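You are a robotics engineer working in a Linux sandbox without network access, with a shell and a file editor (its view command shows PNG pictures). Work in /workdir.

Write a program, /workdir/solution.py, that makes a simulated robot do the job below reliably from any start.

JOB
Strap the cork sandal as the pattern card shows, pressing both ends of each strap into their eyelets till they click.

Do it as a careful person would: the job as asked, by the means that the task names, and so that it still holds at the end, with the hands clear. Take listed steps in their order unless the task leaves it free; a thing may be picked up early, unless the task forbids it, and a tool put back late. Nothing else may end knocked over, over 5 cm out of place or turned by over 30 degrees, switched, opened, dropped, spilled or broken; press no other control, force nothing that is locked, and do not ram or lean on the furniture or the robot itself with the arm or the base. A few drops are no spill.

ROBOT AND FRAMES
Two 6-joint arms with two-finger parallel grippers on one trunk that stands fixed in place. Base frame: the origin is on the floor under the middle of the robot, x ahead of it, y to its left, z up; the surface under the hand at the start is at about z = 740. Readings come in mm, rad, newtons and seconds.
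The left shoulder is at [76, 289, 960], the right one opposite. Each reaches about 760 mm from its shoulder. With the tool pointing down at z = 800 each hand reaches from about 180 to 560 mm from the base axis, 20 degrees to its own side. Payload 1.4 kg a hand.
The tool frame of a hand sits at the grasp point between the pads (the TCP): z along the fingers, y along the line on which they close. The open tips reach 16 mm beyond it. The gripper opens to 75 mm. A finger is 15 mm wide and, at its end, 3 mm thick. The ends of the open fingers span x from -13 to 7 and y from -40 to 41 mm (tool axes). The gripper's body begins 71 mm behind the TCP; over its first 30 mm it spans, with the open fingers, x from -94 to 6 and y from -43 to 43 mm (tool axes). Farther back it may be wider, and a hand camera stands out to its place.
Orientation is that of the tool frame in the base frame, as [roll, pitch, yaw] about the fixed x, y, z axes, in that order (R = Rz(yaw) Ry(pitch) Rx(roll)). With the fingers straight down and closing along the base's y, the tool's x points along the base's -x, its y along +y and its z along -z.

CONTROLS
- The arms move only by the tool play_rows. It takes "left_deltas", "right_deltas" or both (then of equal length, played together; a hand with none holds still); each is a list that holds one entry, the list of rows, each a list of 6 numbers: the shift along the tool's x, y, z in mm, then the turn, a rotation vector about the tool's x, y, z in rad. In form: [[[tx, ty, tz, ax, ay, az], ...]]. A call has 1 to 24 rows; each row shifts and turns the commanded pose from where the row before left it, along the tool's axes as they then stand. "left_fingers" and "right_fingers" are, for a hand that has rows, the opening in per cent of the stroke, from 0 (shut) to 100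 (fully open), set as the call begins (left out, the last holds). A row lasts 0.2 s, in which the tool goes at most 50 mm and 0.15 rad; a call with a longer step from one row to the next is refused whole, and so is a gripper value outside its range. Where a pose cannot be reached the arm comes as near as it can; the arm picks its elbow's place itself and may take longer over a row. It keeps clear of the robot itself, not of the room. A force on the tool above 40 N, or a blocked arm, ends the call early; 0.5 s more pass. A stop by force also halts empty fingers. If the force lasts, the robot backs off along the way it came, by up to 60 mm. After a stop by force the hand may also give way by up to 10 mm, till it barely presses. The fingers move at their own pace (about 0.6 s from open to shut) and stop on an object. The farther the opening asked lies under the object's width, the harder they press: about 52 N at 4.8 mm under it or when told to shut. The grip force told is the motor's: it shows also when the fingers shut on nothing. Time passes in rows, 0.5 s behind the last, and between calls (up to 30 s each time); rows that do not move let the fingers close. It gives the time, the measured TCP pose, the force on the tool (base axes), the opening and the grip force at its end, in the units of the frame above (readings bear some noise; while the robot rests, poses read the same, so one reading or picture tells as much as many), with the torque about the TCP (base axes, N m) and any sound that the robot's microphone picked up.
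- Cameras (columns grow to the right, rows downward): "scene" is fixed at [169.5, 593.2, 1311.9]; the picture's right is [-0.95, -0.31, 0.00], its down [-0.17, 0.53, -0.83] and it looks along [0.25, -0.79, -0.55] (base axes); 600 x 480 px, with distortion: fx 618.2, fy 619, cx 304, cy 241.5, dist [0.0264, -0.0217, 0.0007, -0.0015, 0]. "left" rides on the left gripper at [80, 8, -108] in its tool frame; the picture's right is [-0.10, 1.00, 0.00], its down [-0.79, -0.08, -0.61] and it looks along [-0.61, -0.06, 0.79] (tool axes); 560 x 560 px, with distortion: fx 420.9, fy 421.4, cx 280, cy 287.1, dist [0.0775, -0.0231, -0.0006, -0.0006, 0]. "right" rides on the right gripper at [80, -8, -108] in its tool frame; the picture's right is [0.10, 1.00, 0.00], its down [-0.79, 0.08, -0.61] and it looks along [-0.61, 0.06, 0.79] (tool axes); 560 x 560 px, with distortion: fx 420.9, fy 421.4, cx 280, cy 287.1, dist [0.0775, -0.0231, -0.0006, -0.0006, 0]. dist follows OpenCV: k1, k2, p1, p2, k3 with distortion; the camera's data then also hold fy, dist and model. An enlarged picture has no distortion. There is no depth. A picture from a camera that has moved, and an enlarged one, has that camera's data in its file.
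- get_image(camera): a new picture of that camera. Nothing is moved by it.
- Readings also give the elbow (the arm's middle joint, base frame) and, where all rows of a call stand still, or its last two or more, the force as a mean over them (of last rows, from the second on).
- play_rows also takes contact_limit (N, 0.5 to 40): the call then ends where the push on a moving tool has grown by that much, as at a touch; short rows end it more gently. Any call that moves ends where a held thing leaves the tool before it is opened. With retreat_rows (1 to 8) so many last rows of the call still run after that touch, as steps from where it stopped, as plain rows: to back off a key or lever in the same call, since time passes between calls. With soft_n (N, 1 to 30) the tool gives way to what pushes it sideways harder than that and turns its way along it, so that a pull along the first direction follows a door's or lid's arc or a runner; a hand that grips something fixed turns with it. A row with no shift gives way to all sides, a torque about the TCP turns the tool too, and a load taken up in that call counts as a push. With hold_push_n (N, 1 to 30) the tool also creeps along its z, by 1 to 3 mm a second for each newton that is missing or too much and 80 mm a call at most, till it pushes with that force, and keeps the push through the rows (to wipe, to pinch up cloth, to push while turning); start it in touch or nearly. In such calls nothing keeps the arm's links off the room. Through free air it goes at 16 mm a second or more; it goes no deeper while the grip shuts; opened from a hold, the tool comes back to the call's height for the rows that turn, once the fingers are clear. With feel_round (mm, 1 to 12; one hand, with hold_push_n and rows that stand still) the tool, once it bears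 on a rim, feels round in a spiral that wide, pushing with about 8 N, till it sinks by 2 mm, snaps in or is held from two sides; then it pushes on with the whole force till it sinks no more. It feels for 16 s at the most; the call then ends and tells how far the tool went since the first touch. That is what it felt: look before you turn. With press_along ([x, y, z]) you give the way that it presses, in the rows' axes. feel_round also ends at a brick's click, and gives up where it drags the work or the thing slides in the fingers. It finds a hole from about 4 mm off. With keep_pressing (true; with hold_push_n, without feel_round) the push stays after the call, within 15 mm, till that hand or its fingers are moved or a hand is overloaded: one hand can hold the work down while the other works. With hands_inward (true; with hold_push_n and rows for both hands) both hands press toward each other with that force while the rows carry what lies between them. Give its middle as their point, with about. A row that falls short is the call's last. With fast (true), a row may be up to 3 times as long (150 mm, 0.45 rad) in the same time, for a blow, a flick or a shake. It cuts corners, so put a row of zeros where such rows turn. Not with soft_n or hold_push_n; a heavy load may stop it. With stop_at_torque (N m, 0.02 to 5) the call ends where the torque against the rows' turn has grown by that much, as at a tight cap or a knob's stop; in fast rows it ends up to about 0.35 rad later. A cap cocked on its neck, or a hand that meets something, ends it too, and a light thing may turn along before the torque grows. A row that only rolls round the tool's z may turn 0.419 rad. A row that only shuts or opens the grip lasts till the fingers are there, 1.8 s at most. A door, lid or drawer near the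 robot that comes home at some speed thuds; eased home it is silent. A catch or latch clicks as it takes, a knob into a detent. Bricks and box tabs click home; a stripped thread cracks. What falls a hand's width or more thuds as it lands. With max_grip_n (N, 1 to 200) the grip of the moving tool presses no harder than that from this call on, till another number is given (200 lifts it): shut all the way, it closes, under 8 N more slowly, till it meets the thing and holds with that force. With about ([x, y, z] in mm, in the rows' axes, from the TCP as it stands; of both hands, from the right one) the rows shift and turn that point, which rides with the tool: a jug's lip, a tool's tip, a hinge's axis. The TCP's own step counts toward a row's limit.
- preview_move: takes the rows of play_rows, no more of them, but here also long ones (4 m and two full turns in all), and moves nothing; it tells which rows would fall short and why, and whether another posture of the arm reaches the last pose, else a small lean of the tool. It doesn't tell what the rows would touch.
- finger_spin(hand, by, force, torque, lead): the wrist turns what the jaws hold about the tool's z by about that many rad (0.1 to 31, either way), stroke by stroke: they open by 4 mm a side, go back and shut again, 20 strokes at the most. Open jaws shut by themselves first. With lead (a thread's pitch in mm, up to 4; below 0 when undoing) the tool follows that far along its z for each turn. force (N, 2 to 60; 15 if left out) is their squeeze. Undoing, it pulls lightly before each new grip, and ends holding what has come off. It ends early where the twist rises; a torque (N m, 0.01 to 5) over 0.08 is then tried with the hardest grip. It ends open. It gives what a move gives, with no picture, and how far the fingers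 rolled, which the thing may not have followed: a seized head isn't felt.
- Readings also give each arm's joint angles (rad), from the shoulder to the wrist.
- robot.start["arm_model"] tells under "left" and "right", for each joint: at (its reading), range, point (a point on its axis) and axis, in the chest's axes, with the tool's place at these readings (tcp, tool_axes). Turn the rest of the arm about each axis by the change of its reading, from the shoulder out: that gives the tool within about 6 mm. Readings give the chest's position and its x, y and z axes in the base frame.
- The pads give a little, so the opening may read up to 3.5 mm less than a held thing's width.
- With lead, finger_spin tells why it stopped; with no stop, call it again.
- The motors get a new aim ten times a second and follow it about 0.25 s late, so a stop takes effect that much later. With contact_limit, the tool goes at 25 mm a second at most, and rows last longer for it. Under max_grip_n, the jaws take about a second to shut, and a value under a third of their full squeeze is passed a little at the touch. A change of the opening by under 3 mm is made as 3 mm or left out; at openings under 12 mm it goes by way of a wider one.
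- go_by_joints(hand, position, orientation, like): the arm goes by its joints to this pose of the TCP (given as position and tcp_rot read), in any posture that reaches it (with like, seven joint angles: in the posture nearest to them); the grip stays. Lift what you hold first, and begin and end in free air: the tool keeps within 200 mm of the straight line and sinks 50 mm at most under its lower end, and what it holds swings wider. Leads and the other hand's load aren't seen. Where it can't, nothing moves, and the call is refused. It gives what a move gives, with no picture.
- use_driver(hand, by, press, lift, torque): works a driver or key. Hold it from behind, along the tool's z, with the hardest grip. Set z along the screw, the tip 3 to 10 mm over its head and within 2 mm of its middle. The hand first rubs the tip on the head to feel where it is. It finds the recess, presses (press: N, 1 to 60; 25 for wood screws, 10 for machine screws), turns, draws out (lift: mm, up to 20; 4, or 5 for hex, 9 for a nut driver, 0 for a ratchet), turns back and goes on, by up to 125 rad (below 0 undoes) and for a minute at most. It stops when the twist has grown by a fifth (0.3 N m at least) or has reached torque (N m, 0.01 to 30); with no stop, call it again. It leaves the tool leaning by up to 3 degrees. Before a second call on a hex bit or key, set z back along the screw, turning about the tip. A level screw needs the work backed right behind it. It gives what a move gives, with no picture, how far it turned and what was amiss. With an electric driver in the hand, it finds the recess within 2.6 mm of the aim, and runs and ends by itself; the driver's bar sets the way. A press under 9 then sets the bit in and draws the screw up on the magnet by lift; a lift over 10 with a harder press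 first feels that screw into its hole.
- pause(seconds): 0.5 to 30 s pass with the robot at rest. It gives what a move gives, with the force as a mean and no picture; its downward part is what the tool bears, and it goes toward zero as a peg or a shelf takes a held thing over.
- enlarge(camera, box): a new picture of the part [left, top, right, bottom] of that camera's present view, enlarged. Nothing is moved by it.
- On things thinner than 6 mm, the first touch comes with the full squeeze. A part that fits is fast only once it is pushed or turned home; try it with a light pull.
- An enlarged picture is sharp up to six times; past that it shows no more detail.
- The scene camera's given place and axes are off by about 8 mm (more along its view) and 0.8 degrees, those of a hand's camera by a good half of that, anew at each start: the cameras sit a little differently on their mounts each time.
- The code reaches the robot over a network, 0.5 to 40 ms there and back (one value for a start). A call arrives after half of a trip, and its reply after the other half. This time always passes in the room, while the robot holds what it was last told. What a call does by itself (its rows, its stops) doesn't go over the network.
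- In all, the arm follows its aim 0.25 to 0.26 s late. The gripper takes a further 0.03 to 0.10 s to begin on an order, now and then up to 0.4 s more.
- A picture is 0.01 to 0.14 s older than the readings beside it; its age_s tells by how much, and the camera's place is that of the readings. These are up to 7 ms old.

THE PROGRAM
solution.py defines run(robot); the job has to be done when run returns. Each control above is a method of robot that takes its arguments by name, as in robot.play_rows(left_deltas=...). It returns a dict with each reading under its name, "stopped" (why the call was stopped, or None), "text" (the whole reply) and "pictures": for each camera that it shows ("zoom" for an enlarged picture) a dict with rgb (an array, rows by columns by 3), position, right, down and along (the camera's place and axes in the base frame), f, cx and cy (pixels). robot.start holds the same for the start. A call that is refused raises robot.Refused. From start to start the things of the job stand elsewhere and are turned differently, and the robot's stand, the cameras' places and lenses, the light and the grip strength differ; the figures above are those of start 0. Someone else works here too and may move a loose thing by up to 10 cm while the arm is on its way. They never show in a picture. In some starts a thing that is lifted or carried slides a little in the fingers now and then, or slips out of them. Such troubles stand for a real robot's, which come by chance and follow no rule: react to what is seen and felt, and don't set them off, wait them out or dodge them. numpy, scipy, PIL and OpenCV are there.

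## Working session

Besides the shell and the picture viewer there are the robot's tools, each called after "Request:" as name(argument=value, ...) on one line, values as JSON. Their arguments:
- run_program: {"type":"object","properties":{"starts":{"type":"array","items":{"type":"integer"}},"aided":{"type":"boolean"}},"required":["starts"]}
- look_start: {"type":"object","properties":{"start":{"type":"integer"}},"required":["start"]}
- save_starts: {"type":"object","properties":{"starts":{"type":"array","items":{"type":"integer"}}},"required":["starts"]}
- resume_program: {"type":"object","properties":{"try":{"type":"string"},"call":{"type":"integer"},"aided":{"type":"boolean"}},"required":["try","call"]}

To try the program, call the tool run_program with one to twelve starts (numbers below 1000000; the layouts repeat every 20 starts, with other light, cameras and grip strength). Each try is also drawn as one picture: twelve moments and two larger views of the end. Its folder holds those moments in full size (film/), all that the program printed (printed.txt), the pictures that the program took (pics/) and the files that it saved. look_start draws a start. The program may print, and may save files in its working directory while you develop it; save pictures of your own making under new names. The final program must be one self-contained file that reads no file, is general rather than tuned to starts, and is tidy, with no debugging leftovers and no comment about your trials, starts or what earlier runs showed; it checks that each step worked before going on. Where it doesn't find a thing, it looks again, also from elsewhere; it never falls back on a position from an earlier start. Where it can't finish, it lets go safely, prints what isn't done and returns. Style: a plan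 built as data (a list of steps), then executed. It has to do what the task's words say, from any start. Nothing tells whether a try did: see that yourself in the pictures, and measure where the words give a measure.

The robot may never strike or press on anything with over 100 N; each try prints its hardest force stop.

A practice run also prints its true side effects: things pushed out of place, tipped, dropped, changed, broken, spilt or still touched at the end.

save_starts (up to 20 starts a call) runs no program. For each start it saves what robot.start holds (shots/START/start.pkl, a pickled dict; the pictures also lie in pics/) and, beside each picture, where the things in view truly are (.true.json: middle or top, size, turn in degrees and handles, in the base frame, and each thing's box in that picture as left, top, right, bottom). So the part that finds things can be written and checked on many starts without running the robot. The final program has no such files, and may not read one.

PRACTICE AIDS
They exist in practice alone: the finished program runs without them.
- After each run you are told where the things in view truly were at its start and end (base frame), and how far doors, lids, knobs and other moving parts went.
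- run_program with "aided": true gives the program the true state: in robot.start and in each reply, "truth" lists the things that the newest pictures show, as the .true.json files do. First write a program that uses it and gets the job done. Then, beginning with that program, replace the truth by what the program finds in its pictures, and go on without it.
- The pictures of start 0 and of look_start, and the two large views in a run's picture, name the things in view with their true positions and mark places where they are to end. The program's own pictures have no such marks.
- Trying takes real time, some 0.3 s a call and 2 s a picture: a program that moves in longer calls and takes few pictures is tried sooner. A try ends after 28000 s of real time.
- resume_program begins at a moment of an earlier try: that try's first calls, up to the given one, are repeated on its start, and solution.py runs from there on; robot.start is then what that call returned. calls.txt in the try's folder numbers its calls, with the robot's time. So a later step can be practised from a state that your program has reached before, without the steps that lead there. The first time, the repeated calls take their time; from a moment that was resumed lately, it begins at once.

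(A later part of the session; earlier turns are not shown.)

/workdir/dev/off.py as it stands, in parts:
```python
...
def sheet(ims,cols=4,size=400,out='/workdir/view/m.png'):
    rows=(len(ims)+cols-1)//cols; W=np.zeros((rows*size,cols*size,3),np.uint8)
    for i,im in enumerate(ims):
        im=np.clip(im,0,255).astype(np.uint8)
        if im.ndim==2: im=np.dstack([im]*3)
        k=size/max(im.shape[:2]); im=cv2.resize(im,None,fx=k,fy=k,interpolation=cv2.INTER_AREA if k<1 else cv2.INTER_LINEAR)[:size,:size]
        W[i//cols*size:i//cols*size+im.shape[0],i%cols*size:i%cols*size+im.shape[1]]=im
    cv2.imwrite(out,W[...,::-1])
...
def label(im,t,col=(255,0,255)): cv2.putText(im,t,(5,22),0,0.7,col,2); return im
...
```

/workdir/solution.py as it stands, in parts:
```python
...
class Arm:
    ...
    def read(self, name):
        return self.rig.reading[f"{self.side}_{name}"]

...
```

View /workdir/view/m.png

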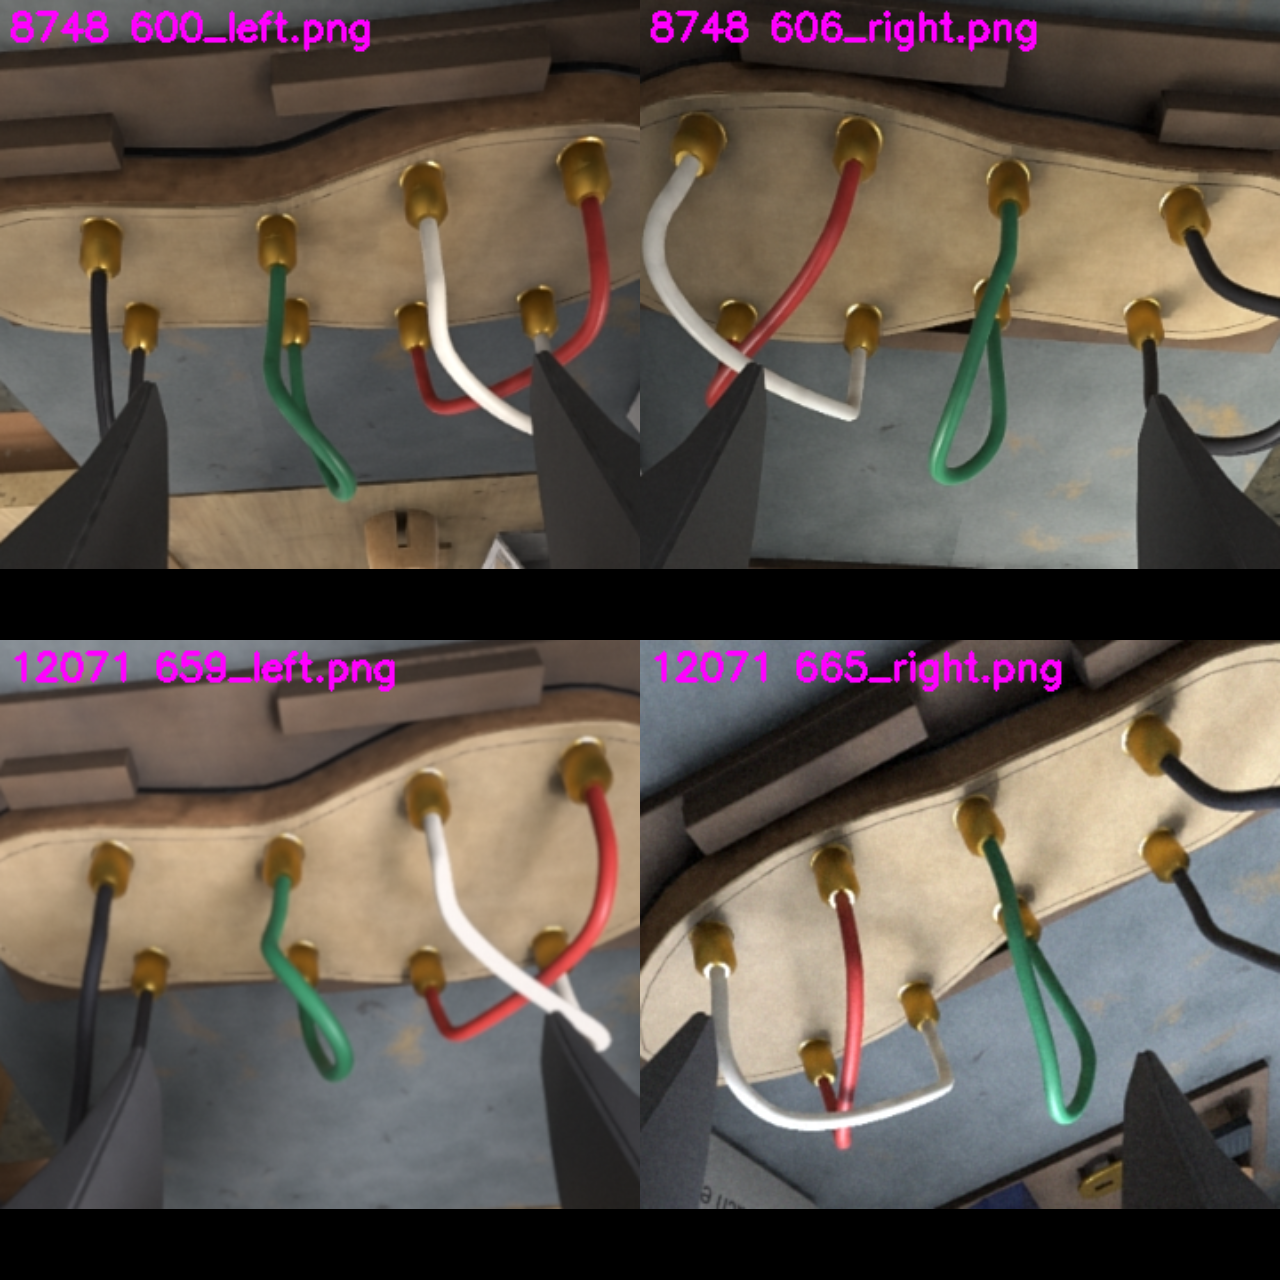

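Request:
run_program(starts=[21012,32133,43254,54375,65496,76517,87638,98759,109880,210907], aided=false)

```text
start 21012: the program ran to its end; ended at 784 s after 620 calls; force stops 0; side effects: none; picture: runs/051_start21012/film.png
truly, at the start (base frame, mm): red strap middle [441.0, -231.0, 744.0]; red strap end middle [365.0, -251.0, 746.0], turned -75.0 degrees; red strap end middle [518.0, -210.0, 746.0], turned -75.0 degrees; white strap middle [501.0, 86.0, 744.0]; white strap end middle [413.0, 87.0, 746.0], turned -90.0 degrees; white strap end middle [589.0, 86.0, 746.0], turned -90.0 degrees; green strap middle [502.0, -334.0, 744.0]; green strap end middle [407.0, -310.0, 746.0], turned -104.0 degrees; green strap end middle [597.0, -357.0, 746.0], turned -104.0 degrees; black strap middle [462.0, 16.0, 743.0]; black strap end middle [353.0, 29.0, 746.0], turned -97.0 degrees; black strap end middle [572.0, 2.0, 746.0], turned -97.0 degrees; unsoled court shoe middle [475.0, 371.0, 830.0], turned -180.0 degrees; leather sole middle [475.0, 495.0, 782.0], turned -180.0 degrees; cork filler middle [407.0, 252.0, 759.0], turned -180.0 degrees; sole rest middle [475.0, 520.0, 770.0], turned -180.0 degrees
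truly, at the end (base frame, mm): red strap middle [540.0, -117.0, 812.0]; red strap end middle [558.0, -84.0, 775.0], turned -159.0 degrees; red strap end middle [515.0, -152.0, 775.0], turned -175.0 degrees; white strap middle [539.0, -118.0, 818.0]; white strap end middle [558.0, -149.0, 775.0], turned -63.0 degrees; white strap end middle [514.0, -87.0, 775.0], turned 5.0 degrees; green strap middle [470.0, -118.0, 827.0]; green strap end middle [469.0, -102.0, 775.0], turned -154.0 degrees; green strap end middle [470.0, -145.0, 775.0], turned -154.0 degrees; black strap middle [414.0, -126.0, 833.0]; black strap end middle [416.0, -141.0, 775.0], turned -77.0 degrees; black strap end middle [415.0, -99.0, 775.0], turned -17.0 degrees; unsoled court shoe middle [475.0, 371.0, 830.0], turned -180.0 degrees; cork filler middle [407.0, 252.0, 759.0], turned -180.0 degrees; stretcher handle middle [300.0, -538.0, 766.0], turned 90.0 degrees; heel tip middle [396.0, 164.0, 762.0], turned -180.0 degrees
All straps are in.

start 32133: the program ran to its end; ended at 779 s after 601 calls; force stops 0; side effects: none; picture: runs/051_start32133/film.png
truly, at the start (base frame, mm): red strap middle [286.0, -152.0, 744.0]; red strap end middle [364.0, -164.0, 746.0], turned -99.0 degrees; white strap middle [333.0, 103.0, 744.0]; white strap end middle [247.0, 84.0, 746.0], turned -78.0 degrees; white strap end middle [419.0, 122.0, 746.0], turned -78.0 degrees; green strap middle [340.0, -266.0, 744.0]; green strap end middle [248.0, -234.0, 746.0], turned -109.0 degrees; green strap end middle [433.0, -298.0, 746.0], turned -109.0 degrees; black strap middle [316.0, 21.0, 743.0]; black strap end middle [207.0, 3.0, 746.0], turned -81.0 degrees; black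 strap end middle [425.0, 39.0, 746.0], turned -81.0 degrees; cork sandal sole middle [335.0, -69.0, 760.0], turned 0.0 degrees; heel tip middle [246.0, 214.0, 762.0], turned -180.0 degrees; heel plate middle [324.0, 214.0, 759.0], turned -180.0 degrees; heel block middle [370.0, -430.0, 762.0], turned -90.0 degrees; block heel middle [399.0, 214.0, 764.0], turned -180.0 degrees
truly, at the end (base frame, mm): red strap middle [388.0, -68.0, 812.0]; red strap end middle [408.0, -34.0, 775.0], turned -175.0 degrees; red strap end middle [364.0, -103.0, 775.0], turned -164.0 degrees; white strap middle [387.0, -69.0, 817.0]; white strap end middle [408.0, -100.0, 775.0], turned -58.0 degrees; white strap end middle [364.0, -37.0, 775.0], turned -7.0 degrees; green strap middle [324.0, -68.0, 826.0]; green strap end middle [319.0, -53.0, 775.0], turned -160.0 degrees; green strap end middle [320.0, -95.0, 775.0], turned -158.0 degrees; black strap middle [262.0, -79.0, 832.0]; black strap end middle [265.0, -91.0, 775.0], turned -42.0 degrees; black strap end middle [265.0, -49.0, 775.0], turned -22.0 degrees; unsoled court shoe middle [325.0, 421.0, 830.0], turned -180.0 degrees; cork filler middle [257.0, 302.0, 759.0], turned -180.0 degrees; rubber tread middle [387.0, 302.0, 760.0], turned -180.0 degrees; parts board middle [325.0, 262.0, 752.0], turned -90.0 degrees
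All straps are in.

start 43254: the program ran to its end; ended at 773 s after 598 calls; force stops 0; side effects: none; picture: runs/051_start43254/film.png
truly, at the start (base frame, mm): red strap middle [393.0, -149.0, 744.0]; red strap end middle [314.0, -148.0, 746.0], turned -91.0 degrees; red strap end middle [472.0, -150.0, 746.0], turned -91.0 degrees; white strap middle [425.0, 107.0, 744.0]; white strap end middle [350.0, 61.0, 746.0], turned -58.0 degrees; white strap end middle [499.0, 154.0, 746.0], turned -58.0 degrees; green strap middle [398.0, -206.0, 744.0]; green strap end middle [301.0, -193.0, 746.0], turned -98.0 degrees; green strap end middle [495.0, -219.0, 746.0], turned -98.0 degrees; black strap middle [368.0, 52.0, 743.0]; black strap end middle [260.0, 29.0, 746.0], turned -78.0 degrees; black strap end middle [476.0, 75.0, 746.0], turned -78.0 degrees; heel tip middle [296.0, 214.0, 762.0], turned 180.0 degrees; heel plate middle [374.0, 214.0, 759.0], turned 180.0 degrees; cork sandal sole middle [385.0, -69.0, 760.0], turned 0.0 degrees; block heel middle [449.0, 214.0, 764.0], turned 180.0 degrees
truly, at the end (base frame, mm): red strap middle [437.0, -68.0, 813.0]; red strap end middle [458.0, -35.0, 775.0], turned -174.0 degrees; red strap end middle [414.0, -103.0, 775.0], turned -162.0 degrees; white strap middle [439.0, -70.0, 818.0]; white strap end middle [458.0, -100.0, 775.0], turned -42.0 degrees; white strap end middle [414.0, -38.0, 775.0], turned -4.0 degrees; green strap middle [374.0, -68.0, 826.0]; green strap end middle [369.0, -53.0, 775.0], turned -155.0 degrees; green strap end middle [370.0, -95.0, 775.0], turned -160.0 degrees; black strap middle [313.0, -81.0, 832.0]; black strap end middle [315.0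, -92.0, 775.0], turned -49.0 degrees; black strap end middle [315.0, -49.0, 775.0], turned -18.0 degrees; unsoled court shoe middle [375.0, 421.0, 830.0], turned -180.0 degrees; cork filler middle [307.0, 302.0, 759.0], turned -180.0 degrees; heel tip middle [296.0, 214.0, 762.0], turned 180.0 degrees; parts board middle [375.0, 262.0, 752.0], turned -90.0 degrees
All straps are in.

start 54375: the program ran to its end; ended at 792 s after 640 calls; force stops 0; side effects: none; picture: runs/051_start54375/film.png
truly, at the start (base frame, mm): red strap middle [364.0, -93.0, 744.0]; red strap end middle [285.0, -92.0, 746.0], turned -91.0 degrees; red strap end middle [443.0, -94.0, 746.0], turned -91.0 degrees; white strap middle [386.0, 245.0, 744.0]; white strap end middle [299.0, 232.0, 746.0], turned -81.0 degrees; white strap end middle [473.0, 260.0, 746.0], turned -81.0 degrees; green strap middle [344.0, -156.0, 744.0]; green strap end middle [248.0, -134.0, 746.0], turned -102.0 degrees; green strap end middle [440.0, -176.0, 746.0], turned -102.0 degrees; black strap middle [437.0, 156.0, 743.0]; black strap end middle [327.0, 148.0, 746.0], turned -86.0 degrees; black strap end middle [548.0, 165.0, 746.0], turned -86.0 degrees; cork sandal sole middle [385.0, 31.0, 760.0], turned 0.0 degrees; heel tip middle [296.0, 314.0, 762.0], turned 180.0 degrees; pattern card middle [606.0, -42.0, 860.0], turned -89.0 degrees; heel plate middle [374.0, 314.0, 759.0], turned 180.0 degrees
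truly, at the end (base frame, mm): red strap middle [438.0, 31.0, 813.0]; red strap end middle [458.0, 65.0, 775.0], turned -144.0 degrees; red strap end middle [414.0, -3.0, 775.0], turned -161.0 degrees; white strap middle [438.0, 29.0, 819.0]; white strap end middle [458.0, 0.0, 775.0], turned -37.0 degrees; white strap end middle [414.0, 62.0, 775.0], turned 9.0 degrees; green strap middle [371.0, 33.0, 826.0]; green strap end middle [369.0, 47.0, 775.0], turned -137.0 degrees; green strap end middle [370.0, 5.0, 775.0], turned -149.0 degrees; black strap middle [314.0, 18.0, 831.0]; black strap end middle [315.0, 9.0, 775.0], turned -14.0 degrees; black strap end middle [315.0, 51.0, 775.0], turned -10.0 degrees; heel plate middle [374.0, 314.0, 759.0], turned 180.0 degrees; stretcher handle middle [200.0, -388.0, 766.0], turned 90.0 degrees; parts board middle [375.0, 362.0, 752.0], turned -90.0 degrees; heel block middle [420.0, -330.0, 762.0], turned -90.0 degrees
Could not take the red strap's other end: the fingers missed the barrel
All straps are in.

start 65496: the program ran to its end; ended at 704 s after 557 calls; force stops 0; side effects: none; picture: runs/051_start65496/film.png
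truly, at the start (base frame, mm): red strap middle [405.0, -178.0, 744.0]; red strap end middle [327.0, -174.0, 746.0], turned -93.0 degrees; red strap end middle [484.0, -182.0, 746.0], turned -93.0 degrees; white strap middle [410.0, 107.0, 744.0]; white strap end middle [331.0, 68.0, 746.0], turned -64.0 degrees; white strap end middle [489.0, 146.0, 746.0], turned -64.0 degrees; green strap middle [395.0, -269.0, 744.0]; green strap end middle [299.0, -291.0, 746.0], turned -77.0 degrees; green strap end middle [490.0, -246.0, 746.0], turned -77.0 degrees; black strap middle [389.0, 28.0, 743.0]; black strap end middle [280.0, 43.0, 746.0], turned -98.0 degrees; black strap end middle [499.0, 13.0, 746.0], turned -98.0 degrees; heel tip middle [296.0, 214.0, 762.0], turned 180.0 degrees; cork sandal sole middle [385.0, -69.0, 760.0], turned 0.0 degrees; heel plate middle [374.0, 214.0, 759.0], turned 180.0 degrees; heel block middle [420.0, -430.0, 762.0], turned -90.0 degrees
truly, at the end (base frame, mm): red strap middle [437.0, -69.0, 812.0]; red strap end middle [458.0, -35.0, 775.0], turned -176.0 degrees; red strap end middle [414.0, -103.0, 775.0], turned -159.0 degrees; white strap middle [440.0, -69.0, 818.0]; white strap end middle [458.0, -100.0, 775.0], turned -39.0 degrees; white strap end middle [414.0, -38.0, 775.0], turned -4.0 degrees; green strap middle [374.0, -68.0, 826.0]; green strap end middle [369.0, -53.0, 775.0], turned -146.0 degrees; green strap end middle [370.0, -95.0, 775.0], turned -155.0 degrees; black strap middle [314.0, -82.0, 831.0]; black strap end middle [315.0, -91.0, 775.0], turned -56.0 degrees; black strap end middle [315.0, -49.0, 775.0], turned -20.0 degrees; heel tip middle [296.0, 214.0, 762.0], turned 180.0 degrees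; parts board middle [375.0, 262.0, 752.0], turned -90.0 degrees; heel plate middle [374.0, 214.0, 759.0], turned 180.0 degrees; stretcher handle middle [200.0, -488.0, 766.0], turned 90.0 degrees
All straps are in.

start 76517: the program ran to its end; ended at 784 s after 625 calls; force stops 0; side effects: none; picture: runs/051_start76517/film.png
truly, at the start (base frame, mm): red strap middle [359.0, -177.0, 744.0]; red strap end middle [281.0, -164.0, 746.0], turned -100.0 degrees; red strap end middle [437.0, -190.0, 746.0], turned -99.0 degrees; white strap middle [488.0, 76.0, 745.0]; white strap end middle [423.0, 17.0, 746.0], turned -47.0 degrees; white strap end middle [555.0, 133.0, 746.0], turned -50.0 degrees; green strap middle [388.0, -285.0, 744.0]; green strap end middle [293.0, -261.0, 746.0], turned -103.0 degrees; green strap end middle [483.0, -306.0, 746.0], turned -103.0 degrees; black strap middle [397.0, 63.0, 743.0]; black strap end middle [300.0, 116.0, 746.0], turned -118.0 degrees; black strap end middle [495.0, 12.0, 746.0], turned -117.0 degrees; cork sandal sole middle [385.0, -69.0, 760.0], turned 0.0 degrees; heel tip middle [296.0, 214.0, 762.0], turned 180.0 degrees; heel plate middle [374.0, 214.0, 759.0], turned 180.0 degrees; heel block middle [420.0, -430.0, 762.0], turned -90.0 degrees
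truly, at the end (base frame, mm): red strap middle [438.0, -69.0, 812.0]; red strap end middle [458.0, -35.0, 775.0], turned 180.0 degrees; red strap end middle [414.0, -104.0, 775.0], turned -160.0 degrees; white strap middle [439.0, -70.0, 818.0]; white strap end middle [458.0, -101.0, 775.0], turned -36.0 degrees; white strap end middle [414.0, -38.0, 775.0], turned -3.0 degrees; green strap middle [371.0, -67.0, 826.0]; green strap end middle [369.0, -53.0, 775.0], turned -173.0 degrees; green strap end middle [370.0, -95.0, 775.0], turned -155.0 degrees; black strap middle [314.0, -81.0, 831.0]; black strap end middle [315.0, -91.0, 775.0], turned -55.0 degrees; black strap end middle [316.0, -49.0, 775.0], turned -13.0 degrees; unsoled court shoe middle [375.0, 421.0, 830.0], turned -180.0 degrees; cork filler middle [307.0, 302.0, 759.0], turned -180.0 degrees; heel tip middle [296.0, 214.0, 762.0], turned 180.0 degrees; parts board middle [375.0, 262.0, 752.0], turned -90.0 degrees
All straps are in.

start 87638: the program ran to its end; ended at 702 s after 561 calls; force stops 0; side effects: none; picture: runs/051_start87638/film.png
truly, at the start (base frame, mm): red strap middle [429.0, -50.0, 744.0]; red strap end middle [350.0, -48.0, 746.0], turned -91.0 degrees; red strap end middle [508.0, -50.0, 746.0], turned -91.0 degrees; white strap middle [443.0, 210.0, 744.0]; white strap end middle [356.0, 199.0, 746.0], turned -82.0 degrees; white strap end middle [530.0, 223.0, 746.0], turned -82.0 degrees; green strap middle [470.0, -159.0, 744.0]; green strap end middle [379.0, -195.0, 746.0], turned -68.0 degrees; green strap end middle [561.0, -122.0, 746.0], turned -68.0 degrees; black strap middle [418.0, 154.0, 743.0]; black strap end middle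 [308.0, 171.0, 746.0], turned -99.0 degrees; black strap end middle [527.0, 138.0, 746.0], turned -99.0 degrees; cork sandal sole middle [435.0, 31.0, 760.0], turned 0.0 degrees; heel tip middle [346.0, 314.0, 762.0], turned 180.0 degrees; heel plate middle [424.0, 314.0, 759.0], turned 180.0 degrees; heel block middle [470.0, -330.0, 762.0], turned -90.0 degrees
truly, at the end (base frame, mm): red strap middle [488.0, 31.0, 812.0]; red strap end middle [508.0, 65.0, 775.0], turned -177.0 degrees; red strap end middle [464.0, -3.0, 775.0], turned -158.0 degrees; white strap middle [489.0, 29.0, 818.0]; white strap end middle [508.0, 0.0, 775.0], turned -38.0 degrees; white strap end middle [464.0, 62.0, 775.0], turned 5.0 degrees; green strap middle [424.0, 32.0, 826.0]; green strap end middle [420.0, 47.0, 775.0], turned -151.0 degrees; green strap end middle [420.0, 5.0, 775.0], turned -158.0 degrees; black strap middle [365.0, 18.0, 831.0]; black strap end middle [365.0, 9.0, 775.0], turned -30.0 degrees; black strap end middle [366.0, 51.0, 775.0], turned -6.0 degrees; heel tip middle [346.0, 314.0, 762.0], turned 180.0 degrees; stretcher handle middle [250.0, -388.0, 766.0], turned 90.0 degrees; heel plate middle [424.0, 314.0, 759.0], turned 180.0 degrees; parts board middle [425.0, 362.0, 752.0], turned -90.0 degrees
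All straps are in.

start 98759: the program ran to its end; ended at 680 s after 556 calls; force stops 0; side effects: none; picture: runs/051_start98759/film.png
truly, at the start (base frame, mm): red strap middle [428.0, -234.0, 744.0]; red strap end middle [350.0, -247.0, 746.0], turned -80.0 degrees; red strap end middle [505.0, -220.0, 746.0], turned -80.0 degrees; white strap middle [446.0, 51.0, 744.0]; white strap end middle [359.0, 40.0, 746.0], turned -83.0 degrees; white strap end middle [533.0, 63.0, 746.0], turned -83.0 degrees; green strap middle [452.0, -315.0, 744.0]; green strap end middle [360.0, -349.0, 746.0], turned -70.0 degrees; green strap end middle [544.0, -281.0, 746.0], turned -70.0 degrees; black strap middle [413.0, -15.0, 743.0]; black strap end middle [306.0, -44.0, 746.0], turned -75.0 degrees; black strap end middle [520.0, 14.0, 746.0], turned -75.0 degrees; heel tip middle [346.0, 164.0, 762.0], turned 180.0 degrees; heel block middle [470.0, -480.0, 762.0], turned -90.0 degrees; heel plate middle [424.0, 164.0, 759.0], turned 180.0 degrees; cork sandal sole middle [435.0, -119.0, 760.0], turned 0.0 degrees
truly, at the end (base frame, mm): red strap middle [488.0, -120.0, 812.0]; red strap end middle [508.0, -86.0, 775.0], turned -169.0 degrees; red strap end middle [464.0, -154.0, 775.0], turned -165.0 degrees; white strap middle [488.0, -121.0, 818.0]; white strap end middle [508.0, -151.0, 775.0], turned -52.0 degrees; white strap end middle [464.0, -89.0, 775.0], turned -3.0 degrees; green strap middle [425.0, -119.0, 826.0]; green strap end middle [420.0, -103.0, 775.0], turned -140.0 degrees; green strap end middle [420.0, -145.0, 775.0], turned -162.0 degrees; black strap middle [363.0, -131.0, 831.0]; black strap end middle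 [365.0, -141.0, 775.0], turned -51.0 degrees; black strap end middle [366.0, -99.0, 775.0], turned -22.0 degrees; unsoled court shoe middle [425.0, 371.0, 830.0], turned -180.0 degrees; heel tip middle [346.0, 164.0, 762.0], turned 180.0 degrees; stretcher handle middle [250.0, -538.0, 766.0], turned 90.0 degrees; parts board middle [425.0, 212.0, 752.0], turned -90.0 degrees
All straps are in.

start 109880: the program ran to its end; ended at 798 s after 617 calls; force stops 0; side effects: none; picture: runs/051_start109880/film.png
truly, at the start (base frame, mm): red strap middle [291.0, -170.0, 744.0]; red strap end middle [215.0, -192.0, 746.0], turned -73.0 degrees; red strap end middle [366.0, -147.0, 746.0], turned -73.0 degrees; white strap middle [290.0, 94.0, 744.0]; white strap end middle [203.0, 106.0, 746.0], turned -98.0 degrees; white strap end middle [378.0, 82.0, 746.0], turned -98.0 degrees; green strap middle [424.0, -238.0, 744.0]; green strap end middle [326.0, -235.0, 746.0], turned -92.0 degrees; green strap end middle [522.0, -240.0, 746.0], turned -92.0 degrees; black strap middle [317.0, 39.0, 743.0]; black strap end middle [211.0, 6.0, 746.0], turned -73.0 degrees; black strap end middle [422.0, 72.0, 746.0], turned -73.0 degrees; cork sandal sole middle [335.0, -69.0, 760.0], turned 0.0 degrees; heel tip middle [246.0, 214.0, 762.0], turned 180.0 degrees; heel plate middle [324.0, 214.0, 759.0], turned 180.0 degrees; block heel middle [399.0, 214.0, 764.0], turned 180.0 degrees
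truly, at the end (base frame, mm): red strap middle [388.0, -68.0, 812.0]; red strap end middle [408.0, -34.0, 775.0], turned -178.0 degrees; red strap end middle [365.0, -103.0, 775.0], turned -158.0 degrees; white strap middle [389.0, -70.0, 818.0]; white strap end middle [409.0, -99.0, 775.0], turned -62.0 degrees; white strap end middle [364.0, -37.0, 775.0], turned -8.0 degrees; green strap middle [324.0, -67.0, 826.0]; green strap end middle [320.0, -53.0, 775.0], turned -160.0 degrees; green strap end middle [320.0, -95.0, 775.0], turned -159.0 degrees; black strap middle [262.0, -79.0, 832.0]; black strap end middle [266.0, -91.0, 775.0], turned -35.0 degrees; black strap end middle [266.0, -49.0, 775.0], turned -26.0 degrees; unsoled court shoe middle [325.0, 421.0, 830.0], turned -180.0 degrees; cork filler middle [257.0, 302.0, 759.0], turned -180.0 degrees; rubber tread middle [387.0, 302.0, 760.0], turned -180.0 degrees; heel block middle [370.0, -430.0, 762.0], turned -90.0 degrees
All straps are in.

start 210907: the program ran to its end; ended at 776 s after 645 calls; force stops 0; side effects: none; picture: runs/051_start210907/film.png
truly, at the start (base frame, mm): red strap middle [356.0, -61.0, 744.0]; red strap end middle [279.0, -43.0, 746.0], turned -103.0 degrees; red strap end middle [433.0, -78.0, 746.0], turned -103.0 degrees; white strap middle [371.0, 199.0, 746.0]; white strap end middle [297.0, 151.0, 746.0], turned -50.0 degrees; white strap end middle [450.0, 237.0, 746.0], turned -65.0 degrees; green strap middle [320.0, -122.0, 744.0]; green strap end middle [223.0, -115.0, 746.0], turned -94.0 degrees; green strap end middle [418.0, -127.0, 746.0], turned -94.0 degrees; black strap middle [345.0, 181.0, 743.0]; black strap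 end middle [234.0, 185.0, 746.0], turned -92.0 degrees; black strap end middle [455.0, 181.0, 746.0], turned -88.0 degrees; heel plate middle [324.0, 314.0, 759.0], turned -180.0 degrees; block heel middle [399.0, 314.0, 764.0], turned -180.0 degrees; cork sandal sole middle [335.0, 31.0, 760.0], turned 0.0 degrees; heel tip middle [246.0, 314.0, 762.0], turned -180.0 degrees
truly, at the end (base frame, mm): red strap middle [388.0, 32.0, 812.0]; red strap end middle [408.0, 66.0, 775.0], turned -170.0 degrees; red strap end middle [365.0, -3.0, 775.0], turned -165.0 degrees; white strap middle [387.0, 31.0, 819.0]; white strap end middle [409.0, 1.0, 775.0], turned 37.0 degrees; white strap end middle [364.0, 63.0, 775.0], turned -62.0 degrees; green strap middle [320.0, 33.0, 826.0]; green strap end middle [320.0, 48.0, 775.0], turned -159.0 degrees; green strap end middle [320.0, 5.0, 775.0], turned -151.0 degrees; black strap middle [262.0, 18.0, 831.0]; black strap end middle [266.0, 8.0, 775.0], turned -4.0 degrees; black strap end middle [266.0, 51.0, 775.0], turned -11.0 degrees; heel tip middle [246.0, 314.0, 762.0], turned -180.0 degrees; heel plate middle [324.0, 314.0, 759.0], turned -180.0 degrees; cork filler middle [257.0, 402.0, 759.0], turned -180.0 degrees; heel block middle [370.0, -330.0, 762.0], turned -90.0 degrees
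All straps are in.
```

```bash
cd /workdir; md5sum solution.py runs/051_start54375/solution.py runs/050_start2101/solution.py; python3 dev/lint.py | head -3; cat > dev/t82.py <<'EOF'
exec(open('/workdir/dev/off.py').read())
fs=sorted(glob.glob('runs/051_start54375/pics/*.png'))[23:41]
sheet([label(cv2.imread(f)[...,::-1].copy(),f.split('/')[-1][:-4]) for f in fs],6,260)
EOF
python3 dev/t82.py
```

```text
0bc41d4a9d22a04a44a4a9c33c84626b  solution.py
0bc41d4a9d22a04a44a4a9c33c84626b  runs/051_start54375/solution.py
0bc41d4a9d22a04a44a4a9c33c84626b  runs/050_start2101/solution.py
[]
[]
['        print(f"Could not {title}: {trouble}")', '            print("Not done:", "; ".join(step.title for step in steps))', '    print("All straps are in.")']
```

View /workdir/view/m.png

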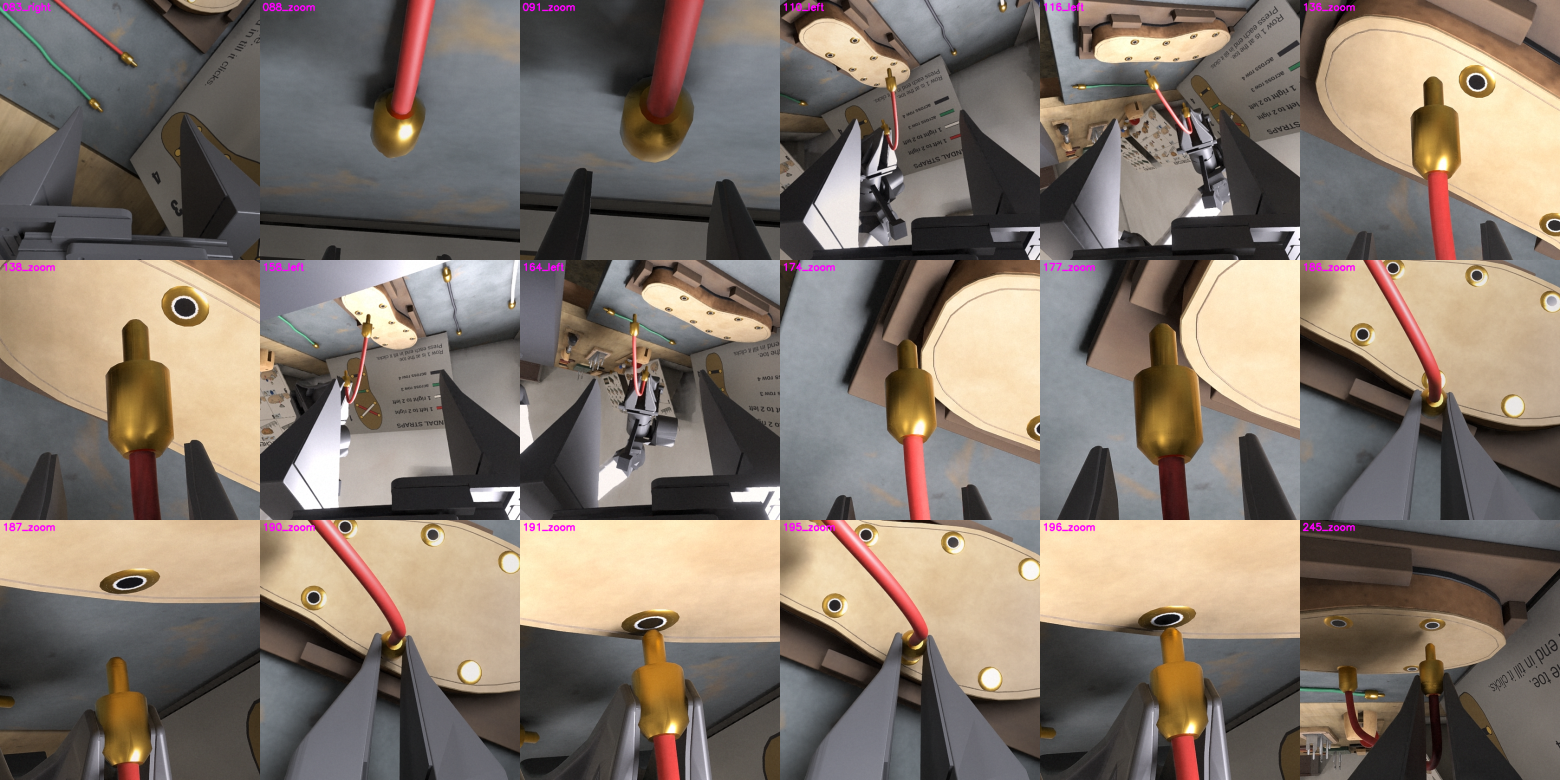

